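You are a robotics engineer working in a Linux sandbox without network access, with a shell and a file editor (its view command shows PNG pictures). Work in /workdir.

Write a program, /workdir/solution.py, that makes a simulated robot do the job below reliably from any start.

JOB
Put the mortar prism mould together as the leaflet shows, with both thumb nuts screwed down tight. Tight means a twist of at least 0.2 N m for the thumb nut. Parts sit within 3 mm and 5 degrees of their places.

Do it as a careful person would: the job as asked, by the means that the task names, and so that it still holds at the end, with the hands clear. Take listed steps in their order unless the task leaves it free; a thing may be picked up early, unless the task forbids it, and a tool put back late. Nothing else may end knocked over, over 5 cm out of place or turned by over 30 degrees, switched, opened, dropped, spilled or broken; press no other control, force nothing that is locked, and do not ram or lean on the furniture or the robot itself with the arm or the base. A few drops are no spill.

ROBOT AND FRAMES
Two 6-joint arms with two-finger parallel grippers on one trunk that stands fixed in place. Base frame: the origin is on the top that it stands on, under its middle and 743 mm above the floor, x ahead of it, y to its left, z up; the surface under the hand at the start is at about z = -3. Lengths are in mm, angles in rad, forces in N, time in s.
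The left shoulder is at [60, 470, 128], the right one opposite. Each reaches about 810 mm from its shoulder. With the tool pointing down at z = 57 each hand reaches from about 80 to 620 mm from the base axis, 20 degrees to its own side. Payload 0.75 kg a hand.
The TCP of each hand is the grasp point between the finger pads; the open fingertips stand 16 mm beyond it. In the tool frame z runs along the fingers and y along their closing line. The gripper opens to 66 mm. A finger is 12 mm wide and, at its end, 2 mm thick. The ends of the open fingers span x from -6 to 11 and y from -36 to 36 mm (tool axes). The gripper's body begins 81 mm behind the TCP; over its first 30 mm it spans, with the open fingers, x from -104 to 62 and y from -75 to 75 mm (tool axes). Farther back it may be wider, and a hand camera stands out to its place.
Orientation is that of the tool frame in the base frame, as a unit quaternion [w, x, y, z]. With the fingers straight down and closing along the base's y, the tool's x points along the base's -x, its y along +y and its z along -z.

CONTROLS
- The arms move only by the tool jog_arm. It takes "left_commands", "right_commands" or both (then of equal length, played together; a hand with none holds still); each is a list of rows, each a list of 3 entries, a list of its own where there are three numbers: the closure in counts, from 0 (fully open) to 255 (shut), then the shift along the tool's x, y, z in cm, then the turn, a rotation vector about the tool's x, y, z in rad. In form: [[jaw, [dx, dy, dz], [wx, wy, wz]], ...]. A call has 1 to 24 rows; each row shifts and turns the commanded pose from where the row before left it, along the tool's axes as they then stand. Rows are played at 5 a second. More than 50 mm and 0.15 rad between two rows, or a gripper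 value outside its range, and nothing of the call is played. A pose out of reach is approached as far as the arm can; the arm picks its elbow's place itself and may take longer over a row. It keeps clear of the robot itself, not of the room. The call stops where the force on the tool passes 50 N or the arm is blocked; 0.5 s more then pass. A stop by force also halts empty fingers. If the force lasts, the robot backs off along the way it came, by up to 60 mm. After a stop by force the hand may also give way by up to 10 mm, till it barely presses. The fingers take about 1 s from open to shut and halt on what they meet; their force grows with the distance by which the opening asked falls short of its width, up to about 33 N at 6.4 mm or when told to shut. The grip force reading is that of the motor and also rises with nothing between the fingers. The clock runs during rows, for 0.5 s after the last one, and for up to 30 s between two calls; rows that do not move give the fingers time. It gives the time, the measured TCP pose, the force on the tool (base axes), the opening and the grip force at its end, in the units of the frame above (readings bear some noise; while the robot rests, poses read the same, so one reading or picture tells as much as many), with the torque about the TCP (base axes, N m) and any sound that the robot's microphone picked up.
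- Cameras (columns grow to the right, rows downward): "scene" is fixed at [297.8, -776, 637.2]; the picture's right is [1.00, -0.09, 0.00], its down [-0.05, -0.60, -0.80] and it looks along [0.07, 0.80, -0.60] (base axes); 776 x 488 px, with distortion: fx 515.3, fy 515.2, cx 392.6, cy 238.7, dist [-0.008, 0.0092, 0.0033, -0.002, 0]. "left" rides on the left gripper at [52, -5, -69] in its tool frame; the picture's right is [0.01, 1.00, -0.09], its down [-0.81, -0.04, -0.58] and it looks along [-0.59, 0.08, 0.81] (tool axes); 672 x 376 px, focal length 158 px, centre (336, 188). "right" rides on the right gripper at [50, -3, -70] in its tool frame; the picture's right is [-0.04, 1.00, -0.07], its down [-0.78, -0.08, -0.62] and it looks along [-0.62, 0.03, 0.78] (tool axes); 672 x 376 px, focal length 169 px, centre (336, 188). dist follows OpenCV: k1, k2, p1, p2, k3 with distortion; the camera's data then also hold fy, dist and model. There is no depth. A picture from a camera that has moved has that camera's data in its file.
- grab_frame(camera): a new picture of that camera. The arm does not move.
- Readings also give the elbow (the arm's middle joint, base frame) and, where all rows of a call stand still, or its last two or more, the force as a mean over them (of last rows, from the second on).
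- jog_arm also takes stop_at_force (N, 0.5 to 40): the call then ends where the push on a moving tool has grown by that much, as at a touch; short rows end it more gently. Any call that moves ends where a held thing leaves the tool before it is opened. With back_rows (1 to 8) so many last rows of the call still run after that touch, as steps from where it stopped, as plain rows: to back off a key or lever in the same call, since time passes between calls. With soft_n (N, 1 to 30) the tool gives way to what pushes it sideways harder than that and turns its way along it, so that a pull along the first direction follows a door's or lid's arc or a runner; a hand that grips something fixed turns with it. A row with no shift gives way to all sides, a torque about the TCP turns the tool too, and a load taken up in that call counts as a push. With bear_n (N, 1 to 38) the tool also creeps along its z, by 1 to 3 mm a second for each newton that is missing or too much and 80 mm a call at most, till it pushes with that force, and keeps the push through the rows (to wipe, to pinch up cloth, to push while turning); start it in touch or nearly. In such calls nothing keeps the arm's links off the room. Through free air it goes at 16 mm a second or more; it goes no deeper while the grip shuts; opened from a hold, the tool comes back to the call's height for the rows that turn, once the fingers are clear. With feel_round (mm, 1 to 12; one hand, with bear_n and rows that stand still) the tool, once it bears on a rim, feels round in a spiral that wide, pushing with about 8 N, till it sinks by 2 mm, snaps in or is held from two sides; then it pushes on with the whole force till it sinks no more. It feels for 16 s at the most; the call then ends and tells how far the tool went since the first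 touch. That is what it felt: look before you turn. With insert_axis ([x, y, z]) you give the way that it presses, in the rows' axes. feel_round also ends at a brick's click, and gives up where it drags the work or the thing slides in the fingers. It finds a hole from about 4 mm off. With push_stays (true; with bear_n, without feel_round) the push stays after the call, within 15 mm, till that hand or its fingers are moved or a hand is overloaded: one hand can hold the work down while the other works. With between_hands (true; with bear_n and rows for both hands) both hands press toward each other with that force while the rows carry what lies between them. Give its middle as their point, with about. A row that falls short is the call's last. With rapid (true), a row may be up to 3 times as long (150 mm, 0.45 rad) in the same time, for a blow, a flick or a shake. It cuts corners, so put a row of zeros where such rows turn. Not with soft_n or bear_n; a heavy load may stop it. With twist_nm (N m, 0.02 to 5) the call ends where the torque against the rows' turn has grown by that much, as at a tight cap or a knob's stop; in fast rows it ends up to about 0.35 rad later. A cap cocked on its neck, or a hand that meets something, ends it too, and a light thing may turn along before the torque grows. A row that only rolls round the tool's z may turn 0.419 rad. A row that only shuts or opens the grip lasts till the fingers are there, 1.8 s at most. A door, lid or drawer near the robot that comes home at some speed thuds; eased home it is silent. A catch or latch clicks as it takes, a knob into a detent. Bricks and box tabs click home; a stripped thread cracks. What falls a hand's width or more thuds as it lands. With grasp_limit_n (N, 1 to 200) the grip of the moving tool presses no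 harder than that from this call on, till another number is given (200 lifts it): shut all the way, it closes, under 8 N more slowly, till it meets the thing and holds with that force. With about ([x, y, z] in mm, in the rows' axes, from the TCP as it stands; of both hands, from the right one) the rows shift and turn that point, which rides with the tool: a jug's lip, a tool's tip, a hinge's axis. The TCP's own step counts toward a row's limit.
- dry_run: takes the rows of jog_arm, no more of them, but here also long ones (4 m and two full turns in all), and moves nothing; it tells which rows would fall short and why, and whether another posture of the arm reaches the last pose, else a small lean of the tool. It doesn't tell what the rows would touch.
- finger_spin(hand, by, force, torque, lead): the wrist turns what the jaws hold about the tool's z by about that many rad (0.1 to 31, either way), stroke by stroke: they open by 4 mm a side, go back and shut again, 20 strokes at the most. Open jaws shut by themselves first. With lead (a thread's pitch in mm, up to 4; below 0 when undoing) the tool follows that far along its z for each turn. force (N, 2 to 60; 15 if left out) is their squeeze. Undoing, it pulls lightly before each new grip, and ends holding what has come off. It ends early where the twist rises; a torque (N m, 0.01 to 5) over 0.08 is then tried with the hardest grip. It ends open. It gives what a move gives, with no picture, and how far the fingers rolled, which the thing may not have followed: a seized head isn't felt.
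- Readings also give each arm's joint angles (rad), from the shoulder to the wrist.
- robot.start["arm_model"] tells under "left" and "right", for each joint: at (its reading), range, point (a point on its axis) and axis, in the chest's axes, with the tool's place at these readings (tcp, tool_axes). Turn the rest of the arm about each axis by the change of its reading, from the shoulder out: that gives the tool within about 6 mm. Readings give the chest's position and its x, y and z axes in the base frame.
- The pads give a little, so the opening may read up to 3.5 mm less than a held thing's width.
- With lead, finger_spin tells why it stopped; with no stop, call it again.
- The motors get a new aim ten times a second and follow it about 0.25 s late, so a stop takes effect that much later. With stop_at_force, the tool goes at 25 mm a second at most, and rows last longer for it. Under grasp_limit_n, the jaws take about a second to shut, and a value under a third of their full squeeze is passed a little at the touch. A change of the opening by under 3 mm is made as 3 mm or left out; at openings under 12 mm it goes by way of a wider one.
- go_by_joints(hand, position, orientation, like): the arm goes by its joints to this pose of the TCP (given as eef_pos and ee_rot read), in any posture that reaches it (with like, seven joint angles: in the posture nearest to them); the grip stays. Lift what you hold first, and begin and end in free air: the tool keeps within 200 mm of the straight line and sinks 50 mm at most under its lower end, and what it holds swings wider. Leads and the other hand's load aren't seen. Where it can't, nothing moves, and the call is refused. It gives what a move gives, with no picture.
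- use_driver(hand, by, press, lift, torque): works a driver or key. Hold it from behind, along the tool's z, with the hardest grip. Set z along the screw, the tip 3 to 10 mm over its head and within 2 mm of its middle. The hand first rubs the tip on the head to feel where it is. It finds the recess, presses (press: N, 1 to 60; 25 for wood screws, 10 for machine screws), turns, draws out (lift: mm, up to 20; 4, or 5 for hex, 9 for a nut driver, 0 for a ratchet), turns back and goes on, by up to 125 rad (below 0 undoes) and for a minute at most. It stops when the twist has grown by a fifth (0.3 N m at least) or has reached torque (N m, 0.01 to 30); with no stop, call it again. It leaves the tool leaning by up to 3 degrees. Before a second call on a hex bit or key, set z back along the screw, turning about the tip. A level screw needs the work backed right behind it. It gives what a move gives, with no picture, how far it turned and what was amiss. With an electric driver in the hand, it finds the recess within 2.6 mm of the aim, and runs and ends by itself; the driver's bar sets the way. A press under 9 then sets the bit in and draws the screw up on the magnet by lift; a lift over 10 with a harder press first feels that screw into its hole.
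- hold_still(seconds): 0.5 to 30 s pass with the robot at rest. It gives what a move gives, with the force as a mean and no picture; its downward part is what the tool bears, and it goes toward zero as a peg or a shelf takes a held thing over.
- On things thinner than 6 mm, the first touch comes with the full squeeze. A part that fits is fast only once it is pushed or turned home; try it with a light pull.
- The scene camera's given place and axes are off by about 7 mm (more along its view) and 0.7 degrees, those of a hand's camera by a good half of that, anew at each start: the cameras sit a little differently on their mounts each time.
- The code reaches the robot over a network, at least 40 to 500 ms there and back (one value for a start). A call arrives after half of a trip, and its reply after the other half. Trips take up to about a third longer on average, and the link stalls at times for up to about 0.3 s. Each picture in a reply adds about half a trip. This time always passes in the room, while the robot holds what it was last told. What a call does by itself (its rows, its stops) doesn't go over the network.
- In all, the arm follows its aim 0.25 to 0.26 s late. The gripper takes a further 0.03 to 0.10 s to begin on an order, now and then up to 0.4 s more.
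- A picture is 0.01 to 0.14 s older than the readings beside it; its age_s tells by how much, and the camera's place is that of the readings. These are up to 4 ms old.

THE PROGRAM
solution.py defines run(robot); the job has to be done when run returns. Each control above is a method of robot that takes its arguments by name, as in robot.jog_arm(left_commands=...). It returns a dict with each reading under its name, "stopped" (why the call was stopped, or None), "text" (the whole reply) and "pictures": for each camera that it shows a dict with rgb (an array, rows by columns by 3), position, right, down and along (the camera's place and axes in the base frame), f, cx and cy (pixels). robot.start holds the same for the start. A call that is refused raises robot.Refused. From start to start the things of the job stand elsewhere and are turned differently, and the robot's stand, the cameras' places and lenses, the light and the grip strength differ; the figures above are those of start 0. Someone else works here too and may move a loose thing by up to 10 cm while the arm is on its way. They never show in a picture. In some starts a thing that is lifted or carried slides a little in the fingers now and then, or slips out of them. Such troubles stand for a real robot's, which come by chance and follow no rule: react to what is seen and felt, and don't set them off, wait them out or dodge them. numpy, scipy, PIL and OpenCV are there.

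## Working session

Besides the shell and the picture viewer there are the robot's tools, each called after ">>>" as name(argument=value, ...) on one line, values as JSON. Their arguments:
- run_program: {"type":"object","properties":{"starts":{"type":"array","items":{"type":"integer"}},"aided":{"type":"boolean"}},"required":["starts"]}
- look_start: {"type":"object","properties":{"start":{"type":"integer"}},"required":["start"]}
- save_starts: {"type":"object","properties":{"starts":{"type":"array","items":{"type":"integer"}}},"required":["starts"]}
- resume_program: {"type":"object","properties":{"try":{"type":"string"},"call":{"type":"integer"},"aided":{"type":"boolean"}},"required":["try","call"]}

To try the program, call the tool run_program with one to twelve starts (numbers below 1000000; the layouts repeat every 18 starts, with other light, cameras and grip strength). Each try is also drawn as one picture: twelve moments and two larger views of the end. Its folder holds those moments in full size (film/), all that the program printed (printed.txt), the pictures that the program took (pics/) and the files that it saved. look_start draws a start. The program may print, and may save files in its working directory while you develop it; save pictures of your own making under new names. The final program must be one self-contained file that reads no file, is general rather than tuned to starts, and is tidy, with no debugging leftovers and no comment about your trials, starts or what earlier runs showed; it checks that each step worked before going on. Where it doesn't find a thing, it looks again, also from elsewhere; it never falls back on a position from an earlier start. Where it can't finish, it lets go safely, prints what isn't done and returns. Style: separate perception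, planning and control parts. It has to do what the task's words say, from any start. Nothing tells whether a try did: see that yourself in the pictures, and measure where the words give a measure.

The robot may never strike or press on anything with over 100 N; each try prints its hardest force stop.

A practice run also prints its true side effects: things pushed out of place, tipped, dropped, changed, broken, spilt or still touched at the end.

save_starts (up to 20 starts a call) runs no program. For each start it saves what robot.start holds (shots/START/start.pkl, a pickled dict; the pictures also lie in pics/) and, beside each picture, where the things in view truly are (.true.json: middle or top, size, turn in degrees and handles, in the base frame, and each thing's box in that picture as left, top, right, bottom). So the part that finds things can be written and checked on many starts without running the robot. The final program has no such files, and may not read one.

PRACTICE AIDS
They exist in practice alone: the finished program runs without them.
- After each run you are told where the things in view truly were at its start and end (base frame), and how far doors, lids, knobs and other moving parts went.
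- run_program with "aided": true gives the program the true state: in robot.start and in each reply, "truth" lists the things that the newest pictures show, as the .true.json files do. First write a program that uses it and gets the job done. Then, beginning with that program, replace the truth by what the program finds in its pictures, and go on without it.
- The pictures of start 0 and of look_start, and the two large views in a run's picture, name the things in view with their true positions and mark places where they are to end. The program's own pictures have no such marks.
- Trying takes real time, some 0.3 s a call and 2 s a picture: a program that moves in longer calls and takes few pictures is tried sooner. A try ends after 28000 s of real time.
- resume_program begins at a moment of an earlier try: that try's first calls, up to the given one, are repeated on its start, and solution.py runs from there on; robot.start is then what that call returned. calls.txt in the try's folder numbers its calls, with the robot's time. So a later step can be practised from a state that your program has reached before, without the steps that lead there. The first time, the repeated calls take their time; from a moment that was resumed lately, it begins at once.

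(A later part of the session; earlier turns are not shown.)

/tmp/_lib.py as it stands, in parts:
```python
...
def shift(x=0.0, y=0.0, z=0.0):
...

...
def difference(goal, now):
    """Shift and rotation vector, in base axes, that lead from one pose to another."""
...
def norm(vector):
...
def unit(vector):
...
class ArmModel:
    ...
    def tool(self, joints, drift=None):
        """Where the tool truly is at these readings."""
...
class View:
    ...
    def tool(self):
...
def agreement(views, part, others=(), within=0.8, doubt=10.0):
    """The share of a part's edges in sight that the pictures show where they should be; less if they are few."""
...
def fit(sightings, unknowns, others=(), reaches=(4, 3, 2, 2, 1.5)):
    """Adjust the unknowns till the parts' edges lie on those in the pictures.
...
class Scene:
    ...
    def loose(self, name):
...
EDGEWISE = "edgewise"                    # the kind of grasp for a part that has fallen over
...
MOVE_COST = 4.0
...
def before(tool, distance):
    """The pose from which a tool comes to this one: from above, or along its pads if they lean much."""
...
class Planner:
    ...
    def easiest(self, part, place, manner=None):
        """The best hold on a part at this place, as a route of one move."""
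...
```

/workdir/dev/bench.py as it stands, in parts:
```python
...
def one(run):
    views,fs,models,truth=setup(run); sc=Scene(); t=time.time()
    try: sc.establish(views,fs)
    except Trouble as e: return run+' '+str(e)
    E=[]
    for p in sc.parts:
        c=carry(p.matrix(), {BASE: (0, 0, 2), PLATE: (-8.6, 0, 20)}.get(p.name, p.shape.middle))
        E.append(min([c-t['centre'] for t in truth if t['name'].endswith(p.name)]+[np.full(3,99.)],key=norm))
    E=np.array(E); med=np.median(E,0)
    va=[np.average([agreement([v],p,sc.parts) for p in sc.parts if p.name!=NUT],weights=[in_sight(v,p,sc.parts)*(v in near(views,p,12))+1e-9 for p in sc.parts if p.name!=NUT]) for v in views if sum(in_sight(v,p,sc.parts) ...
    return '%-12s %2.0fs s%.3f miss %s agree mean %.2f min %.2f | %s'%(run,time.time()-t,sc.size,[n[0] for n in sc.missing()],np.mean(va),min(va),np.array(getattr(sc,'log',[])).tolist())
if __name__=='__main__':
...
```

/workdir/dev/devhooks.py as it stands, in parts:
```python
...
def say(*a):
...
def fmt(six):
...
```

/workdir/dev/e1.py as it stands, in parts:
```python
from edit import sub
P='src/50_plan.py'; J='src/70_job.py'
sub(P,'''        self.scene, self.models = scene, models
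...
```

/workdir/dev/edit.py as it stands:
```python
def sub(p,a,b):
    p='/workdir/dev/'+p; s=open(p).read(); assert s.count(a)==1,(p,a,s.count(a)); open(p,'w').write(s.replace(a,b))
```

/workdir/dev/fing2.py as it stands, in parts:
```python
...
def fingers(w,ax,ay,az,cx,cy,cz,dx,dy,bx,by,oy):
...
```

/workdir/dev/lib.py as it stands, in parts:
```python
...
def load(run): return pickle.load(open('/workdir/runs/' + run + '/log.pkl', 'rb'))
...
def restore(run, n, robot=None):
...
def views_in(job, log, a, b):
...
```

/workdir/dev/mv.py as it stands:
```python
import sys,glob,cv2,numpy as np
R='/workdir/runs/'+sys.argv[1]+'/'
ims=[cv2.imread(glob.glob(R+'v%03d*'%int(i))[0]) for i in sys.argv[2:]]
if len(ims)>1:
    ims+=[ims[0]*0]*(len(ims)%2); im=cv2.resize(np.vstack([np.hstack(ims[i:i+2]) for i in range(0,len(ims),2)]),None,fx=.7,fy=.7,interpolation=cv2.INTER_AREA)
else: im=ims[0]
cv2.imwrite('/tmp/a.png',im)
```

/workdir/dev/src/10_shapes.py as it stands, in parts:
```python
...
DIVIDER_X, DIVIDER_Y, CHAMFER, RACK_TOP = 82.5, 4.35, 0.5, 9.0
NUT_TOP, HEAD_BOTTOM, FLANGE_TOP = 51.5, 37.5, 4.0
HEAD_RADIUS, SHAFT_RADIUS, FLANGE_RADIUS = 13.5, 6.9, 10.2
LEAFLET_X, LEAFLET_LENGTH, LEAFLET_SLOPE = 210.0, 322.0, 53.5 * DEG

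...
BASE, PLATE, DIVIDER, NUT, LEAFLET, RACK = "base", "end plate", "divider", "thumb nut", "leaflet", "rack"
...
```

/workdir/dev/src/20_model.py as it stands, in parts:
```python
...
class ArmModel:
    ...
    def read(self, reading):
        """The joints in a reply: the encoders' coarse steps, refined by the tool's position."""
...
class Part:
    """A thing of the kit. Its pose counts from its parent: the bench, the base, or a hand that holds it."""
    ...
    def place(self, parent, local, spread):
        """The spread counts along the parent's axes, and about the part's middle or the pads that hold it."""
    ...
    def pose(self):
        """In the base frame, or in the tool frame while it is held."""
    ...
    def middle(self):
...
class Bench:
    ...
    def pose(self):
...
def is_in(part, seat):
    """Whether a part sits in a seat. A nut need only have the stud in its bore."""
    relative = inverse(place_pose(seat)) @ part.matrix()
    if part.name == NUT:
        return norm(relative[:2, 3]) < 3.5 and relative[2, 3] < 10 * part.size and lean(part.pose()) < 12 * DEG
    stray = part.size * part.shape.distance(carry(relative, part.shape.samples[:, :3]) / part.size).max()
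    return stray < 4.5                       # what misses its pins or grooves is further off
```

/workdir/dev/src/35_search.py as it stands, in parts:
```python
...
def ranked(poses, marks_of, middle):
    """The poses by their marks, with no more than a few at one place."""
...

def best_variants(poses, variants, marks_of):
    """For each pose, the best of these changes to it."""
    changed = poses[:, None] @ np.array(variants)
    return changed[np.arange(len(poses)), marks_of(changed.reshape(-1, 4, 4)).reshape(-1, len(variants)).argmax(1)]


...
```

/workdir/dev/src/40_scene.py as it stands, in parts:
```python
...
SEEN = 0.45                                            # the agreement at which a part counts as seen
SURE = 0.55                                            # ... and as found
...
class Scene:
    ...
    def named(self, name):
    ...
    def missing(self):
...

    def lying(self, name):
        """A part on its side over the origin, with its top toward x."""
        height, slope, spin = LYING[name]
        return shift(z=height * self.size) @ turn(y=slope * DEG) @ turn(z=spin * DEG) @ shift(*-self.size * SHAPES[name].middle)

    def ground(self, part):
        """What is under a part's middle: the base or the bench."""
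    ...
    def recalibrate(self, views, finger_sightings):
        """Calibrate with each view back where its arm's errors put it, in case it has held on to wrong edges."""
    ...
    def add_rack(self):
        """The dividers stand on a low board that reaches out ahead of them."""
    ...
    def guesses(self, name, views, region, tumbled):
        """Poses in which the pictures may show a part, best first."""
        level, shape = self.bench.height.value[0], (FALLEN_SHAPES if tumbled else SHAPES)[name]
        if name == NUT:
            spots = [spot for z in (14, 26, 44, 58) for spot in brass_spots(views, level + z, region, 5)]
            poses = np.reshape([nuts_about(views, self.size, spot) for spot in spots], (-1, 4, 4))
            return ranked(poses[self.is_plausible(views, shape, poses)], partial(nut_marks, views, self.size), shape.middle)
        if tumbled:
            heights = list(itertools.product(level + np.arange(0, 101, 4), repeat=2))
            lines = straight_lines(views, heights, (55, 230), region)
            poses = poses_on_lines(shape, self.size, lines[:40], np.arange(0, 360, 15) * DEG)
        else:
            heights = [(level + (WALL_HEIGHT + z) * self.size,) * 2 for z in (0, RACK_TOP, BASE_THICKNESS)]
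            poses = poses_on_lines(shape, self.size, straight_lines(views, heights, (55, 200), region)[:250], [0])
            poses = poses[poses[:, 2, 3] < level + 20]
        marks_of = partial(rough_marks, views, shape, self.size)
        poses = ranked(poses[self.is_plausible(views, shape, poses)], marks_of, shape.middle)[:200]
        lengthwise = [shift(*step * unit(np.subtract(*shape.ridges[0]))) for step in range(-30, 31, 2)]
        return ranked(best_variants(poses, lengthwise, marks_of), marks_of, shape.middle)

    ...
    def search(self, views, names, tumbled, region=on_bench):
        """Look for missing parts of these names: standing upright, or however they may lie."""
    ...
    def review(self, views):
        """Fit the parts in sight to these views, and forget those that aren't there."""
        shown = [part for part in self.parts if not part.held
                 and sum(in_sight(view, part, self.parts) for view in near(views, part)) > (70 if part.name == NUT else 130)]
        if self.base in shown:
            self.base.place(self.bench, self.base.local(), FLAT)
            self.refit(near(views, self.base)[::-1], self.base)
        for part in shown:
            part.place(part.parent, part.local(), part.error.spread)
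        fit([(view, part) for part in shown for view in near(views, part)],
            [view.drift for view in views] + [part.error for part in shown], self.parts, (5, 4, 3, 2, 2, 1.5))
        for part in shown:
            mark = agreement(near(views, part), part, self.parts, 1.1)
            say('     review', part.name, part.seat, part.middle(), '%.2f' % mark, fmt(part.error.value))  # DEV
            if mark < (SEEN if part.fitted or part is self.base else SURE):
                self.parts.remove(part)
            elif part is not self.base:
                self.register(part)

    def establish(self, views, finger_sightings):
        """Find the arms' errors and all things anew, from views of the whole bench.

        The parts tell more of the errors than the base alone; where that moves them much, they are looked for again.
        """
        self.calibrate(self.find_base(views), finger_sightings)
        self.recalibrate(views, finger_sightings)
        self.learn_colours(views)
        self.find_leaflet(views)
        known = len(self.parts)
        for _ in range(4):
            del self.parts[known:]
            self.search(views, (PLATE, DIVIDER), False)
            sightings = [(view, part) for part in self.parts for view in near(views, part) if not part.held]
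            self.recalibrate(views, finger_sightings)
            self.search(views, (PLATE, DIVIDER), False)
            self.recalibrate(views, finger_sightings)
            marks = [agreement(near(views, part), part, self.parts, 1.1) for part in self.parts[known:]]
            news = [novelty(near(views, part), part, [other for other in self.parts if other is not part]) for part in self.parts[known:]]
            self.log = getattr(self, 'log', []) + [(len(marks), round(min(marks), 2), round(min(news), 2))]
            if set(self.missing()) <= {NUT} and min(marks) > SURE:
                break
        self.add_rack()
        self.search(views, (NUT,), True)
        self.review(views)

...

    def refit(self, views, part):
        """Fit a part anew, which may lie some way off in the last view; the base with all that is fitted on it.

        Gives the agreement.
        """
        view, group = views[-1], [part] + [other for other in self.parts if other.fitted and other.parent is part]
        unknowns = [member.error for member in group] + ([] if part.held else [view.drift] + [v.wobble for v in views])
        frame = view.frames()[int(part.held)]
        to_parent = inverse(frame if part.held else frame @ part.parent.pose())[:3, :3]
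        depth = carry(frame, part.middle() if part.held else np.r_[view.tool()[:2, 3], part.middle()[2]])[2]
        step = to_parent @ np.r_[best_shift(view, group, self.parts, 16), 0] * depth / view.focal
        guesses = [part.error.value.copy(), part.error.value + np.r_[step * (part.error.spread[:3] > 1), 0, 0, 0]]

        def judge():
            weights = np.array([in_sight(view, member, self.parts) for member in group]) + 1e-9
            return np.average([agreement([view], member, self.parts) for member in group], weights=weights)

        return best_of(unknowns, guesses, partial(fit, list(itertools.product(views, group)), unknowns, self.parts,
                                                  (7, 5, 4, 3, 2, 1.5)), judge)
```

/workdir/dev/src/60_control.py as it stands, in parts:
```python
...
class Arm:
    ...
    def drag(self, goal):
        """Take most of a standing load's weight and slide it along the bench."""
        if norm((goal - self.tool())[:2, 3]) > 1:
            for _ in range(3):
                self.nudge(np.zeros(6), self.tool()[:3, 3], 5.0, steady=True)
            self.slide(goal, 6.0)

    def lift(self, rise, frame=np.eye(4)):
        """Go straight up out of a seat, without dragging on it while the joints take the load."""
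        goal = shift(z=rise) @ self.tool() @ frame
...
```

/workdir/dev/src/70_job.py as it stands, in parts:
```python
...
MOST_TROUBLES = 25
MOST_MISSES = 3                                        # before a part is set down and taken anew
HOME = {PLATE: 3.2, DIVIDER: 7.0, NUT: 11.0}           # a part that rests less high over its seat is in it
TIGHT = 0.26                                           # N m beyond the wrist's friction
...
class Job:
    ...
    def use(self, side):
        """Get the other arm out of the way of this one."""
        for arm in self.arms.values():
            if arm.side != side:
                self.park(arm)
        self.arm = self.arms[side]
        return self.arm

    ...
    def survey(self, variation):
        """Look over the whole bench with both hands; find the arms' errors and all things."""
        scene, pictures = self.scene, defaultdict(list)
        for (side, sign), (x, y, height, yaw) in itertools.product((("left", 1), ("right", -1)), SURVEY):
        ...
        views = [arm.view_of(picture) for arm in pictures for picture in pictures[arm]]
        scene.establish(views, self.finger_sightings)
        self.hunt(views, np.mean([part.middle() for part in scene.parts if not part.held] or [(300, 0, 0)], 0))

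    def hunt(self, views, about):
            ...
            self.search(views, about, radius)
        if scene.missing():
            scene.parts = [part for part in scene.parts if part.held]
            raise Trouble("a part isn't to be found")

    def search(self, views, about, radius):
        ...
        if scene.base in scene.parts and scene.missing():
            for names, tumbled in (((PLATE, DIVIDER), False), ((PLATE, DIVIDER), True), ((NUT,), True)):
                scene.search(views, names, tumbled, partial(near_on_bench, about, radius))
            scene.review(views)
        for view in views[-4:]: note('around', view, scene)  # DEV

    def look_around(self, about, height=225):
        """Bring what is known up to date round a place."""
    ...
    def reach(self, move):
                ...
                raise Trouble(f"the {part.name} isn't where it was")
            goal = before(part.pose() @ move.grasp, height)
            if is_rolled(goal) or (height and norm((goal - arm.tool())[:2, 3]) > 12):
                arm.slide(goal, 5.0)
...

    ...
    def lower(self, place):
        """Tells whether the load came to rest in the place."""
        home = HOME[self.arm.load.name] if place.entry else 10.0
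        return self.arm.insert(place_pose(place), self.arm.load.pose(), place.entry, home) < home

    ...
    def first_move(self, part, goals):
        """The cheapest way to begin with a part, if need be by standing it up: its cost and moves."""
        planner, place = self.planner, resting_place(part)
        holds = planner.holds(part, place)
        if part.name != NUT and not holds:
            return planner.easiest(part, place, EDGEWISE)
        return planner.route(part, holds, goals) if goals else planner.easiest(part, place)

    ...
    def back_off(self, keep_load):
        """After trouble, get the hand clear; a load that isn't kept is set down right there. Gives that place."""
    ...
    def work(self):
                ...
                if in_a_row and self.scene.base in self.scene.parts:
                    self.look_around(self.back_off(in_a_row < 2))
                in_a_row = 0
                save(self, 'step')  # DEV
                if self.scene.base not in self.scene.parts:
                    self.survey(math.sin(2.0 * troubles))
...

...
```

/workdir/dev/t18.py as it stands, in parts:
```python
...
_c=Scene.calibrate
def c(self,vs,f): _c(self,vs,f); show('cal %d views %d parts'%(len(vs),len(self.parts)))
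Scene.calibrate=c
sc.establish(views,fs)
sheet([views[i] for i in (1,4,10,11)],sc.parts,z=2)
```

```bash
cd /workdir/dev; grep -n "^MOVE_COST" src/*.py; sed -n 205,220p src/20_model.py; cat > /tmp/e.py <<'EOF'
from edit import sub
p='src/40_scene.py'
sub(p,'''        The parts tell more of the errors than the base alone; where that moves them much, they are looked for again.
''','''        The parts tell more of the errors than the base alone does, so they are looked for afresh as those get known.
''')
s=open(p).read()
a=s.index("        for _ in range(4):\n            del self.parts[known:]"); b=s.index("        self.add_rack()\n        self.search(views, (NUT,), True)")
s=s[:a]+'''        for _ in range(3):
            del self.parts[known:]
            self.search(views, (PLATE, DIVIDER), False)
            self.recalibrate(views, finger_sightings)
        self.search(views, (PLATE, DIVIDER), False)
'''+s[b:]
open(p,'w').write(s)
sub(p,'''            if mark < (SEEN if part.fitted or part is self.base else SURE):
''','''            twice = sum(norm(other.middle() - part.middle()) < 6 for other in self.named(part.name)) > 1
            if twice or mark < (SEEN if part.fitted or part is self.base else SURE):
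''')
sub(p,'''        lengthwise = [shift(*step * unit(np.subtract(*shape.ridges[0]))) for step in range(-30, 31, 2)]
        return ranked(best_variants(poses, lengthwise, marks_of), marks_of, shape.middle)''','''        return ranked(best_variants(poses, lengthwise(shape, 2), marks_of), marks_of, shape.middle)''')
sub(p,'''    def refit(self, views, part):''','''    def refit_lengthwise(self, views, part):
        """Long edges match anywhere along their line: move a part along itself if its ends show better there."""
        found, spread, outcomes = part.local(), part.error.spread, []
        for step in lengthwise(part.shape, 6):
            trial = Part(part.name, self.scale, part.parent, found @ step, spread, part.shape)
            fit([(view, trial) for view in views], [trial.error], (), (4, 3, 2, 1.5))
            outcomes.append((agreement(views, trial), trial.local()))
        mark, local = max(outcomes, key=lambda outcome: outcome[0])
        if mark > agreement(views, part) + 0.08:
            say('     LENGTHWISE %.2f -> %.2f' % (agreement(views, part), mark), fmt(difference(local, found)))  # DEV
            part.place(part.parent, local, spread)

    def refit(self, views, part):''')
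p='src/35_search.py'
sub(p,'''def best_variants(''','''def lengthwise(shape, pace):
    """Shifts along a shape's length."""
    return [shift(*step * unit(np.subtract(*shape.ridges[0]))) for step in range(-30, 31, pace)]


def best_variants(''')
p='src/70_job.py'
sub(p,'''            goal = before(part.pose() @ move.grasp, height)
''','''            if height and part.name != NUT:
                self.scene.refit_lengthwise(views, part)
            goal = before(part.pose() @ move.grasp, height)
''')
sub(p,'''            for names, tumbled in (((PLATE, DIVIDER), False), ((PLATE, DIVIDER), True), ((NUT,), True)):
                scene.search(views, names, tumbled, partial(near_on_bench, about, radius))
''','''            scene.search(views, (PLATE, DIVIDER), False)
            for names in ((PLATE, DIVIDER), (NUT,)):
                scene.search(views, names, True, partial(near_on_bench, about, radius))
''')
sub(p,'''HOME = {PLATE: 3.2, DIVIDER: 7.0, NUT: 11.0}           #''','''HOME = {PLATE: 3.2, DIVIDER: 7.0, NUT: NUT_RISE}       #''')
sub(p,'''        """Tells whether the load came to rest in the place."""
        home = HOME[self.arm.load.name] if place.entry else 10.0
''','''        """Tells whether the load came to rest in the place. Each miss casts doubt on its height in the fingers."""
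        home = HOME[self.arm.load.name] * self.scene.size if place.entry else max(10.0, 4.0 * self.misses)
''')
sub(p,'''        """The cheapest way to begin with a part, if need be by standing it up: its cost and moves."""
''','''        """The cheapest way to begin with a part, if need be by standing it up: its cost and moves.

        One that lies on the bench waits for those that stand, since they may be in the fingers' way.
        """
''')
sub(p,'''            return planner.easiest(part, place, EDGEWISE)
''','''            cost, moves = planner.easiest(part, place, EDGEWISE)
            return cost + 5 * MOVE_COST * (self.scene.ground(part) is self.scene.bench), moves
''')
sub(p,'''        scene.establish(views, self.finger_sightings)
''','''        for arm in self.arms.values():
            if arm.load:
                self.use(arm.side)
        scene.establish(views, self.finger_sightings)
''')
sub(p,'''        if scene.missing():
            scene.parts = [part for part in scene.parts if part.held]
''','''        if scene.missing():
            scene.forget()
''')
sub(p,'''                    self.look_around(self.back_off(in_a_row < 2))
''','''                    self.look_around(self.back_off(in_a_row < 2))
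                    if troubles % FRESH_LOOK == 0:
                        self.scene.forget()
''')
sub(p,'''MOST_MISSES = 3 ''','''FRESH_LOOK = 8                                         # after so many troubles, the whole bench is looked over anew
MOST_MISSES = 3 ''')
sub('src/40_scene.py','''    def lying(self, name):''','''    def forget(self):
        self.parts = [part for part in self.parts if part.held]

    def lying(self, name):''')
sub('src/20_model.py','relative[2, 3] < 10 * part.size','relative[2, 3] <= NUT_RISE * part.size')
sub('src/10_shapes.py','''NUT_TOP, HEAD_BOTTOM, FLANGE_TOP = 51.5, 37.5, 4.0
''','''NUT_TOP, HEAD_BOTTOM, FLANGE_TOP = 51.5, 37.5, 4.0
NUT_RISE = 11.4                                        # a nut that stands higher over its seat has missed the stud
''')
EOF
PYTHONPATH=. python3 /tmp/e.py; grep -n "class Part" -A62 src/20_model.py | cut -d- -f2- | cut -c1-150
```

```text
src/50_plan.py:11:MOVE_COST = 4.0

def place_pose(place):
    return place.parent.pose() @ place.local


def resting_place(part):
    return Place(part.parent, part.local(), 0)


def seats(base, name):
    """The places that the leaflet gives to the parts of this name."""
    if name == DIVIDER:
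        return [Place(base, shift(y=y * base.size), WALL_HEIGHT * base.size) for y in GROOVES]
    height = FOOT_TOP * (name == NUT)
    return [Place(base, turn(z=yaw) @ shift(STUD_X * base.size, 0, height * base.size), (STUD_TOP + 1.7 - height) * base.size)
            for yaw in (0, math.pi)]
132:class Part:
    """A thing of the kit. Its pose counts from its parent: the bench, the base, or a hand that holds it."""

    def __init__(self, name, scale, parent, local, spread, shape=None):
        self.name, self.scale, self.shape = name, scale, shape or SHAPES[name]
        self.parent = self.pivot = self.anchor = self.error = None
        self.seat = None                     # which seat of the mould it has, if any
        self.tight = False                   # of a nut
        self.tries = 0                       # to pick it up where it lies
        self.place(parent, local, spread)

    def place(self, parent, local, spread):
        """The spread counts along the parent's axes, and about the part's middle or the pads that hold it."""
        self.parent, self.error = parent, Unknown(spread)
        if self.name == DIVIDER and not self.held:
            self.shape = (SHAPES if local[2, 2] > 0.9 else FALLEN_SHAPES)[DIVIDER]
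        self.pivot = shift(*(PAD_MIDDLE if self.held else carry(local, self.size * self.shape.middle)))
        self.anchor = inverse(self.pivot) @ local

    @property
    def size(self):
        return self.scale.value[0]

    @property
    def weight(self):
        return WEIGHT[self.name] * self.size ** 3

    @property
    def fitted(self):
        return self.seat is not None

    @property
    def held(self):
        return isinstance(self.parent, ArmModel)

    def local(self):
        return self.pivot @ twist(self.error.value) @ self.anchor

    def pose(self):
        """In the base frame, or in the tool frame while it is held."""
        return self.local() if self.held else self.parent.pose() @ self.local()

    def matrix(self):
        """Like pose, for points of the unscaled shape."""
        return self.pose() * (self.size, self.size, self.size, 1)

    def middle(self):
        return carry(self.matrix(), self.shape.middle)

    def outline(self):
        return carry(self.matrix(), self.shape.samples[::3, :3])

    def distance(self, points):
        return self.size * self.shape.distance(carry(inverse(self.matrix()), points))

    def unknowns(self):
        return [self.error, self.scale] + ([] if self.held else self.parent.unknowns())


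class Bench:
    def __init__(self):
        self.height = Unknown(6.0, -3.0)
```

```bash
cd /workdir/dev; grep -c "refit_lengthwise\|FRESH_LOOK\|NUT_RISE\|def forget(" src/*.py; cat > t21.py <<'EOF'
exec(open('lib.py').read())
run='031_start109'; st,log=load(run)
for n in (728,789,834,899,1003):
    job=restore(run,n); sc=job.scene
    v=views_in(job,log,n,n+8)[0]
    part=min(sc.loose(DIVIDER),key=lambda p:norm((p.middle()-v.tool()[:3,3])[:2]*(0.3,1)))
    m=sc.refit([v],part); t=time.time(); sc.refit_lengthwise([v],part); print(n,'%.2f'%m,part.middle(),'%.2f s'%(time.time()-t))
EOF
python3 t21.py; sed -i "s/np.array(getattr(sc,'log',\[\])).tolist())/'%.2f'%min(agreement(near(views,p),p,sc.parts,1.1) for p in sc.parts if p.name!=NUT))/" bench.py; timeout 500 python3 bench.py 031_start114 031_start109 031_start112 031_start111 030_start106 030_start108 030_start101 031_start113
```

```text
src/00_head.py:0
src/10_shapes.py:1
src/20_model.py:1
src/30_view.py:0
src/35_search.py:0
src/40_scene.py:2
src/50_plan.py:0
src/60_control.py:0
src/70_job.py:4
728 0.75 [261.29  59.39  18.74] 0.06 s
789 0.75 [266.31 205.17  19.59] 0.06 s
834 0.83 [144.93   7.89   9.49] 0.05 s
899 0.77 [277.22 157.52  18.96] 0.06 s
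     LENGTHWISE 0.58 -> 0.80 [-23.8 1.5 0.3 | 0.03 0.04 -0.04]
1003 0.58 [264.26 109.47  19.23] 0.06 s
031_start114 48s s0.952 miss [] agree mean 0.70 min 0.33 | 0.51
031_start109 43s s1.040 miss [] agree mean 0.77 min 0.40 | 0.81
031_start112 49s s0.929 miss ['t', 't'] agree mean 0.76 min 0.63 | 0.76
031_start111 46s s1.050 miss [] agree mean 0.75 min 0.31 | 0.87
030_start106 41s s0.995 miss ['t'] agree mean 0.75 min 0.40 | 0.86
030_start108 42s s0.950 miss [] agree mean 0.74 min 0.30 | 0.79
030_start101 41s s0.951 miss [] agree mean 0.73 min 0.22 | 0.81
031_start113 40s s1.048 miss [] agree mean 0.73 min 0.50 | 0.77
```

```bash
cd /workdir/dev; sed -i 's/^sc.establish(views,fs)/say=lambda *a: print(*a) if a[0].strip() in ("new","review") else 0\nsc.establish(views,fs)/' t18.py; python3 t18.py 031_start114 | cut -c1-200
```

```text
cal 8 views 1 parts s0.968 bench -5.2 [-0.14  1.84 -2.9   0.61  1.19  2.62] [-6. -2.  0.] [-1.25  1.06  2.24] [-1.62  0.1  -1.17  2.97  1.27  0.95] [-4. -1. -0.] [ 0.71 -0.54 -1.22]
     0.00/0 0.46/143 0.85/186 0.85/252 0.39/130 0.19/70 0.89/208 0.89/250 0.42/134 0.11/113 0.00/0 0.04/186 0.82/203 0.21/238 0.66/177 0.17/113 0.75/192 0.84/247 0.33/79 0.11/96Traceback (most recent call last):
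  File "/workdir/dev/t18.py", line 11, in <module>
    sc.establish(views,fs)
    ~~~~~~~~~~~~^^^^^^^^^^
  File "/tmp/_lib.py", line 1291, in establish
    self.recalibrate(views, finger_sightings)
    ~~~~~~~~~~~~~~~~^^^^^^^^^^^^^^^^^^^^^^^^^
  File "/tmp/_lib.py", line 1163, in recalibrate
    self.calibrate(views, finger_sightings, (8, 6, 4, 3, 2, 1.5))
    ~~~~~~~~~~~~~~^^^^^^^^^^^^^^^^^^^^^^^^^^^^^^^^^^^^^^^^^^^^^^^
TypeError: c() takes 3 positional arguments but 4 were given
```

View /tmp/a.png

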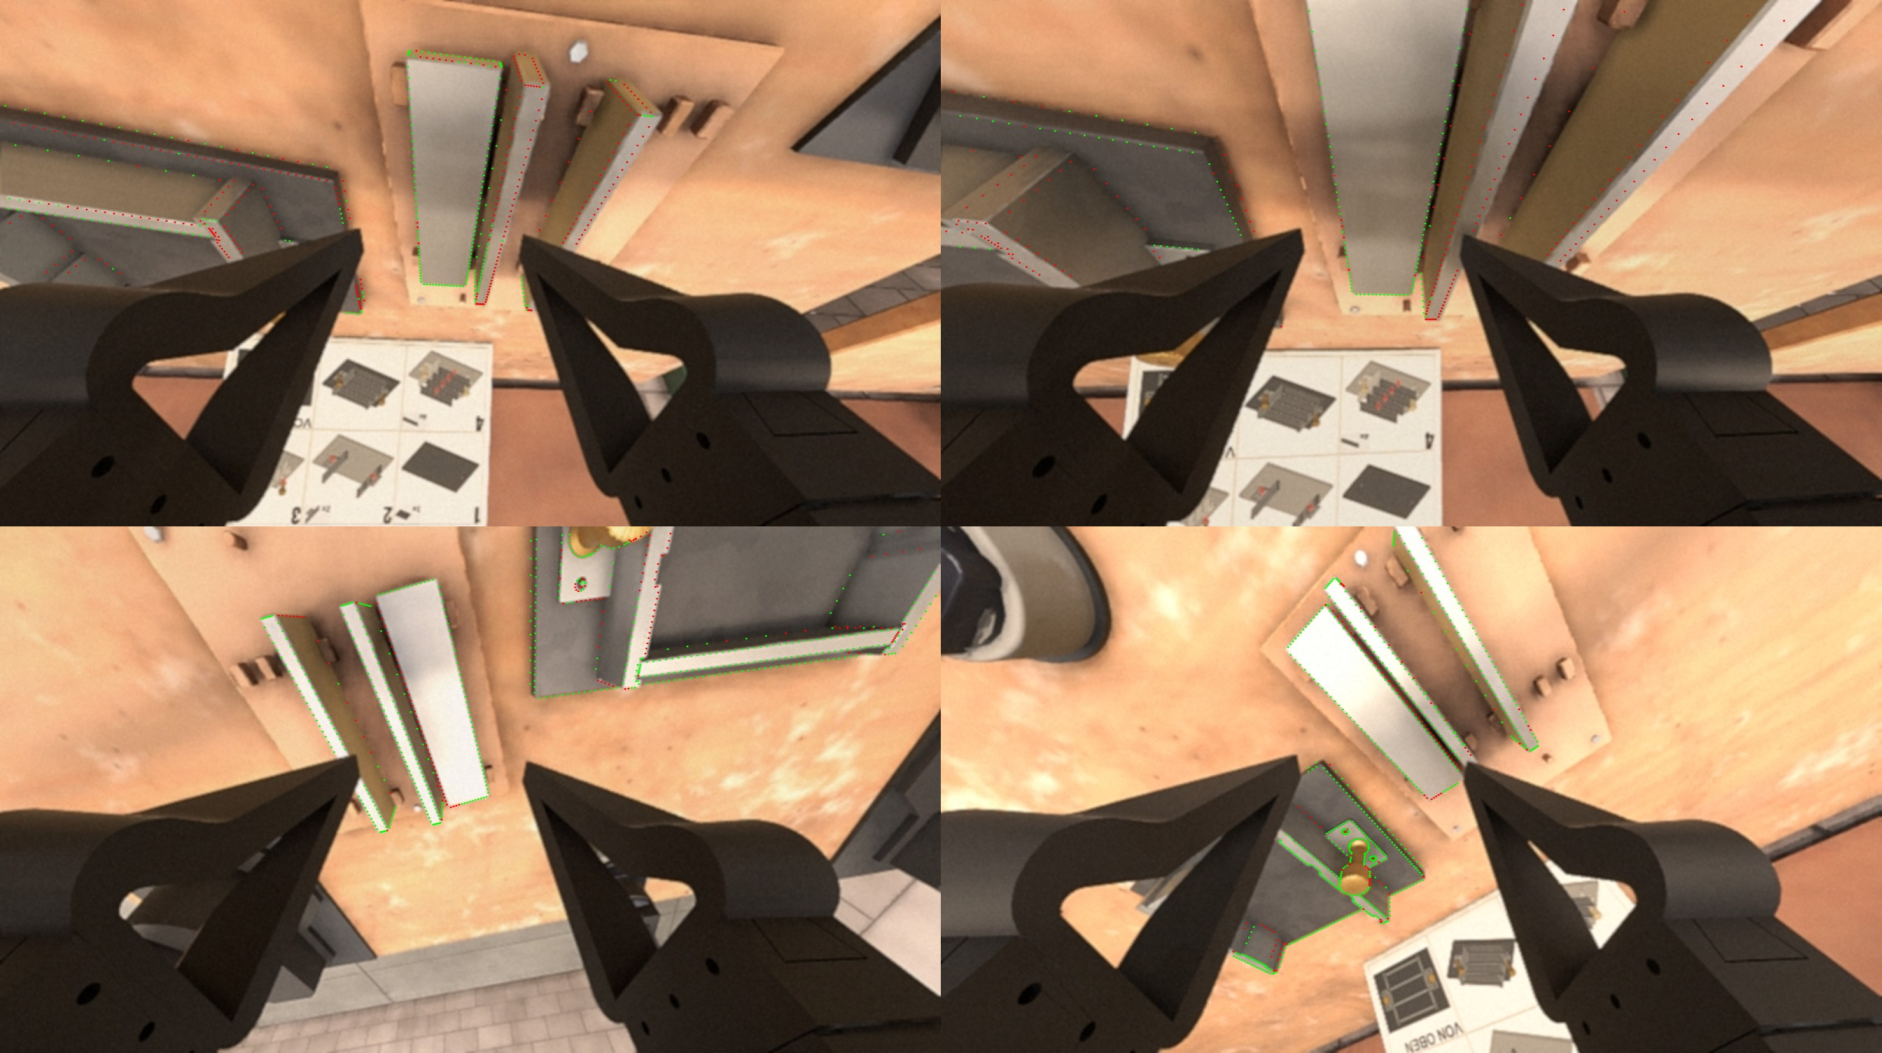

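```bash
cd /workdir/dev; sed -i 's/def c(self,vs,f): _c(self,vs,f)/def c(self,vs,f,*a): _c(self,vs,f,*a)/' t18.py; python3 t18.py 031_start114 | cut -c1-200
```

```text
cal 8 views 1 parts s0.968 bench -5.2 [-0.14  1.84 -2.9   0.61  1.19  2.62] [-6. -2.  0.] [-1.25  1.06  2.24] [-1.62  0.1  -1.17  2.97  1.27  0.95] [-4. -1. -0.] [ 0.71 -0.54 -1.22]
     0.00/0 0.46/143 0.85/186 0.85/252 0.39/130 0.19/70 0.89/208 0.89/250 0.42/134 0.11/113 0.00/0 0.04/186 0.82/203 0.21/238 0.66/177 0.17/113 0.75/192 0.84/247 0.33/79 0.11/96
cal 20 views 1 parts s0.975 bench -13.6 [-0.25  2.28 -1.53  0.41 -0.17  2.2 ] [-9. -1. -1.] [-1.42  0.67  2.48] [-1.25  1.51 -1.36  2.73  1.02  1.09] [-10.  -2.  -1.] [ 0.73 -0.89 -1.01]
     0.00/0 0.04/138 0.85/186 0.86/252 0.80/128 0.48/64 0.87/208 0.90/250 0.86/133 0.82/110 0.00/0 0.10/161 0.82/203 0.61/232 0.78/177 0.62/111 0.72/193 0.84/247 0.71/75 0.82/94
     new end plate [ 337.65 -421.27   17.91] lean 0 novelty 1.00 0.63
     new divider [331.37 148.41  15.66] lean 0 novelty 1.00 0.57
     new divider [330.69 193.3   15.47] lean 0 novelty 1.00 0.50
     new divider [328.31 238.11  15.47] lean 0 novelty 1.00 0.56
     new divider [330.29 187.65  18.67] lean 0 novelty 0.58 0.50
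cal 20 views 6 parts s0.959 bench -13.7 [-0.39  0.83  0.73  0.21 -2.02  1.8 ] [-1.  0. -0.] [-1.21  0.88  2.41] [-1.15  1.42 -1.11  2.98  0.75  0.96] [-6. -1. -1.] [ 0.87 -0.82 -0.97]
     0.00/0 0.51/136 0.86/186 0.89/251 0.87/125 0.53/58 0.89/208 0.90/250 0.84/132 0.79/110 0.00/0 0.11/160 0.77/203 0.58/232 0.58/177 0.62/111 0.76/193 0.84/246 0.74/75 0.84/94
     new end plate [ 336.69 -419.24   14.97] lean 0 novelty 1.00 0.83
     new divider [326.58 234.2   14.72] lean 0 novelty 1.00 0.92
     new divider [327.79 189.95  14.92] lean 0 novelty 0.95 0.93
     new divider [329.2  145.87  15.1 ] lean 0 novelty 1.00 0.92
     new divider [325.26 278.44  14.39] lean 0 novelty 1.00 0.92
     new end plate [ 190.02 -277.47   14.1 ] lean 0 novelty 1.00 0.60
cal 20 views 7 parts s0.952 bench -10.3 [-0.29  0.47  0.43  0.13 -1.35  1.87] [-2.  0.  0.] [-1.3   0.76  2.48] [-0.99  0.41 -0.37  2.78  0.36  1.08] [-2. -0. -1.] [ 0.71 -0.83 -1.03]
     0.00/0 0.40/136 0.86/186 0.88/251 0.86/126 0.76/55 0.88/208 0.89/250 0.81/133 0.67/110 0.00/0 0.61/160 0.78/203 0.79/233 0.81/175 0.66/111 0.75/194 0.84/247 0.79/75 0.84/94
     new end plate [ 189.02 -278.51   14.36] lean 0 novelty 1.00 0.88
     new end plate [ 335.22 -419.1    15.59] lean 1 novelty 1.00 0.83
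     new divider [325.48 233.55  17.47] lean 0 novelty 1.00 0.92
     new divider [328.1  145.81  17.85] lean 0 novelty 1.00 0.92
     new divider [326.68 189.6   17.67] lean 0 novelty 0.95 0.93
     new divider [324.03 277.5   17.11] lean 0 novelty 1.00 0.93
cal 20 views 7 parts s0.952 bench -10.6 [-0.31  0.6   0.45  0.14 -1.42  1.85] [-1.  0.  0.] [-1.29  0.76  2.48] [-0.97  0.27  0.18  2.79 -0.19  1.11] [-2. -0. -0.] [ 0.62 -0.81 -1.02]
     0.00/0 0.40/136 0.86/186 0.88/251 0.86/126 0.76/55 0.89/208 0.89/250 0.82/133 0.76/110 0.00/0 0.81/159 0.80/203 0.80/233 0.83/175 0.85/109 0.77/193 0.84/247 0.79/75 0.84/94
     new thumb nut [433.48 361.52   2.2 ] lean 87 novelty 1.00 0.89
     new thumb nut [245.06 337.9    1.13] lean 86 novelty 0.98 0.90
     review base None [391.09 -24.63   3.53] 0.90 [0.1 -0.1 -0.0 | -0.03 -0.00 0.00]
     review end plate None [ 188.56 -278.39   12.33] 0.90 [0.0 0.3 0.1 | 0.12 -0.01 -0.04]
     review end plate None [ 335.19 -419.68   13.18] 0.86 [0.2 -0.2 -0.3 | -0.17 -0.03 -0.01]
     review divider None [325.12 233.52  17.07] 0.95 [-0.0 -0.2 0.0 | -0.01 -0.03 0.04]
     review divider None [327.72 145.66  17.43] 0.94 [-0.0 -0.3 0.1 | 0.02 -0.03 -0.01]
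     review divider None [326.28 189.53  17.26] 0.94 [-0.1 -0.2 0.0 | -0.03 -0.01 -0.01]
     review divider None [323.67 277.57  16.7 ] 0.93 [0.0 -0.1 0.1 | 0.06 0.02 0.01]
     review thumb nut None [433.7  361.94   1.22] 0.95 [0.2 0.4 0.1 | -0.02 0.06 0.79]
     review thumb nut None [245.07 337.86   1.09] 0.94 [0.0 -0.0 -0.0 | -0.43 0.32 0.13]
```

```bash
cd /workdir/dev; (for i in 1 2 3; do python3 t18.py 031_start114 > /tmp/o$i.txt; done) & (for i in 4 5 6; do python3 t18.py 031_start114 > /tmp/o$i.txt; done); wait; for i in 1 2 3 4 5 6; do grep review /tmp/o$i.txt | grep -oE "\] 0\.[0-9]+" | tr -d '\n]'; echo; done; python3 bench.py 031_start114 031_start114
```

```text
 0.90 0.90 0.86 0.95 0.94 0.94 0.93 0.95 0.94
 0.90 0.90 0.86 0.95 0.94 0.94 0.93 0.95 0.94
 0.90 0.90 0.86 0.95 0.94 0.94 0.93 0.95 0.94
 0.90 0.90 0.86 0.95 0.94 0.94 0.93 0.95 0.94
 0.90 0.90 0.86 0.95 0.94 0.94 0.93 0.95 0.94
 0.90 0.90 0.86 0.95 0.94 0.94 0.93 0.95 0.94
031_start114 50s s0.952 miss [] agree mean 0.70 min 0.33 | 0.51
031_start114 50s s0.952 miss [] agree mean 0.70 min 0.33 | 0.51
```

```bash
cd /workdir/dev; grep -E "search True|new thumb|TROUBLE|review thumb" ../runs/031_start112/out.txt | head -40 | cut -c1-170; python3 mv.py 031_start112 0 1 2 3
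```

```text
   search True ['thumb nut'] 58 [('t', 0.39, [167.0, -137.0, -2.0]), ('t', 0.38, [374.0, -614.0, 3.0]), ('t', 0.38, [170.0, -131.0, 8.0])]
   search True ['thumb nut'] 59 [('t', 0.71, [470.0, 163.0, 2.0]), ('t', 0.7, [470.0, 163.0, 2.0]), ('t', 0.37, [461.0, 165.0, 4.0])]
     new thumb nut [469.69 163.14   2.12] lean 87 novelty 1.00 0.65
     review thumb nut None [470.61 162.87  -1.02] 0.73 [0.9 -0.3 1.0 | 0.01 0.00 0.48]
     review thumb nut None [469.68 162.87  -1.04] 0.70 [-0.9 0.0 1.0 | 0.00 0.00 0.38]
   search True ['thumb nut'] 56 [('t', 0.38, [357.0, 103.0, -10.0]), ('t', 0.38, [170.0, -131.0, 7.0]), ('t', 0.37, [358.0, 110.0, -11.0])]
     review thumb nut None [469.66 162.88  -1.04] 0.70 [-0.0 0.0 1.0 | -0.00 -0.00 0.01]
     review thumb nut None [469.67 162.86  -1.03] 0.70 [0.0 -0.0 1.0 | 0.01 0.00 -0.01]
   search True ['thumb nut'] 56 [('t', 0.38, [357.0, 103.0, -10.0]), ('t', 0.37, [358.0, 110.0, -10.0]), ('t', 0.37, [207.0, -61.0, -7.0])]
     review thumb nut None [469.67 162.88  -1.03] 0.70 [-0.0 0.0 1.0 | -0.00 -0.00 0.01]
     review thumb nut None [469.66 162.87  -1.03] 0.70 [-0.0 -0.0 1.0 | 0.00 0.00 -0.02]
   search True ['thumb nut'] 56 [('t', 0.42, [142.0, 591.0, 6.0]), ('t', 0.37, [207.0, -62.0, -5.0]), ('t', 0.37, [357.0, 98.0, -10.0])]
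     review thumb nut None [469.66 162.88  -1.03] 0.70 [-0.0 0.0 1.0 | 0.00 0.00 0.01]
TROUBLE 103 a part isn't to be found
   search True ['thumb nut'] 59 [('t', 0.47, [120.0, -171.0, -6.0]), ('t', 0.44, [168.0, -138.0, 4.0]), ('t', 0.42, [121.0, -167.0, -2.0])]
   search True ['thumb nut'] 59 [('t', 0.6, [469.0, 167.0, 5.0]), ('t', 0.41, [403.0, 111.0, -9.0]), ('t', 0.39, [357.0, 105.0, -9.0])]
     new thumb nut [468.53 166.5    5.13] lean 85 novelty 1.00 0.55
     review thumb nut None [469.12 165.09   1.22] 0.67 [0.6 -1.4 0.6 | -0.03 -0.01 -0.44]
     review thumb nut None [469.01 165.1    0.93] 0.65 [-0.1 0.0 0.3 | 0.01 0.00 -0.23]
   search True ['thumb nut'] 56 [('t', 0.37, [162.0, -143.0, -7.0]), ('t', 0.36, [166.0, -67.0, -3.0]), ('t', 0.36, [168.0, -66.0, -2.0])]
     review thumb nut None [469.01 165.1    0.93] 0.65 [-0.0 -0.0 0.3 | 0.01 0.00 0.01]
     review thumb nut None [469.58 164.68   1.2 ] 0.67 [0.6 -0.4 0.6 | -0.01 -0.00 0.23]
   search True ['thumb nut'] 56 [('t', 0.39, [130.0, 356.0, -3.0]), ('t', 0.37, [130.0, 357.0, -5.0]), ('t', 0.35, [131.0, 356.0, -5.0])]
     review thumb nut None [469.56 164.66   1.18] 0.67 [-0.0 -0.0 0.6 | -0.01 -0.00 0.02]
     review thumb nut None [469.79 164.83   1.64] 0.65 [0.2 0.2 1.0 | -0.00 -0.00 -0.19]
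   search True ['thumb nut'] 56 [('t', 0.35, [207.0, -58.0, 1.0]), ('t', 0.34, [130.0, 593.0, 6.0]), ('t', 0.32, [131.0, 356.0, -8.0])]
     review thumb nut None [469.78 164.83   1.63] 0.65 [-0.0 0.0 1.0 | -0.01 -0.00 -0.00]
TROUBLE 202 a part isn't to be found
   search True ['thumb nut'] 59 [('t', 0.47, [120.0, -171.0, -7.0]), ('t', 0.46, [120.0, -171.0, -7.0]), ('t', 0.41, [122.0, -167.0, -1.0])]
   search True ['thumb nut'] 59 [('t', 0.7, [470.0, 164.0, 2.0]), ('t', 0.7, [470.0, 165.0, 2.0]), ('t', 0.69, [470.0, 163.0, 2.0])]
     new thumb nut [469.78 164.26   1.69] lean 88 novelty 1.00 0.69
     review thumb nut None [470.44 163.59   0.29] 0.71 [0.7 -0.7 0.6 | -0.03 -0.01 1.02]
     review thumb nut None [470.23 162.97  -0.08] 0.68 [-0.2 -0.6 0.2 | 0.02 0.01 -0.43]
   search True ['thumb nut'] 56 [('t', 0.65, [508.0, 364.0, -1.0]), ('t', 0.56, [502.0, 362.0, 3.0]), ('t', 0.51, [507.0, 365.0, -2.0])]
     new thumb nut [507.91 364.21  -0.69] lean 73 novelty 1.00 0.58
     review thumb nut None [470.11 162.86  -0.09] 0.68 [-0.1 -0.1 0.2 | 0.02 0.01 0.01]
     review thumb nut None [509.16 364.44   0.98] 0.80 [1.2 0.2 1.7 | -4.75 -4.49 2.84]
TROUBLE 427 the thumb nut didn't stay where it was put
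     review thumb nut None [469.59 163.44   0.1 ] 0.71 [-0.5 0.6 0.4 | -0.01 -0.00 0.98]
     review thumb nut None [410.76 197.33  11.61] 0.57 [5.5 -0.2 -0.6 | -0.06 -0.10 -0.01]
```

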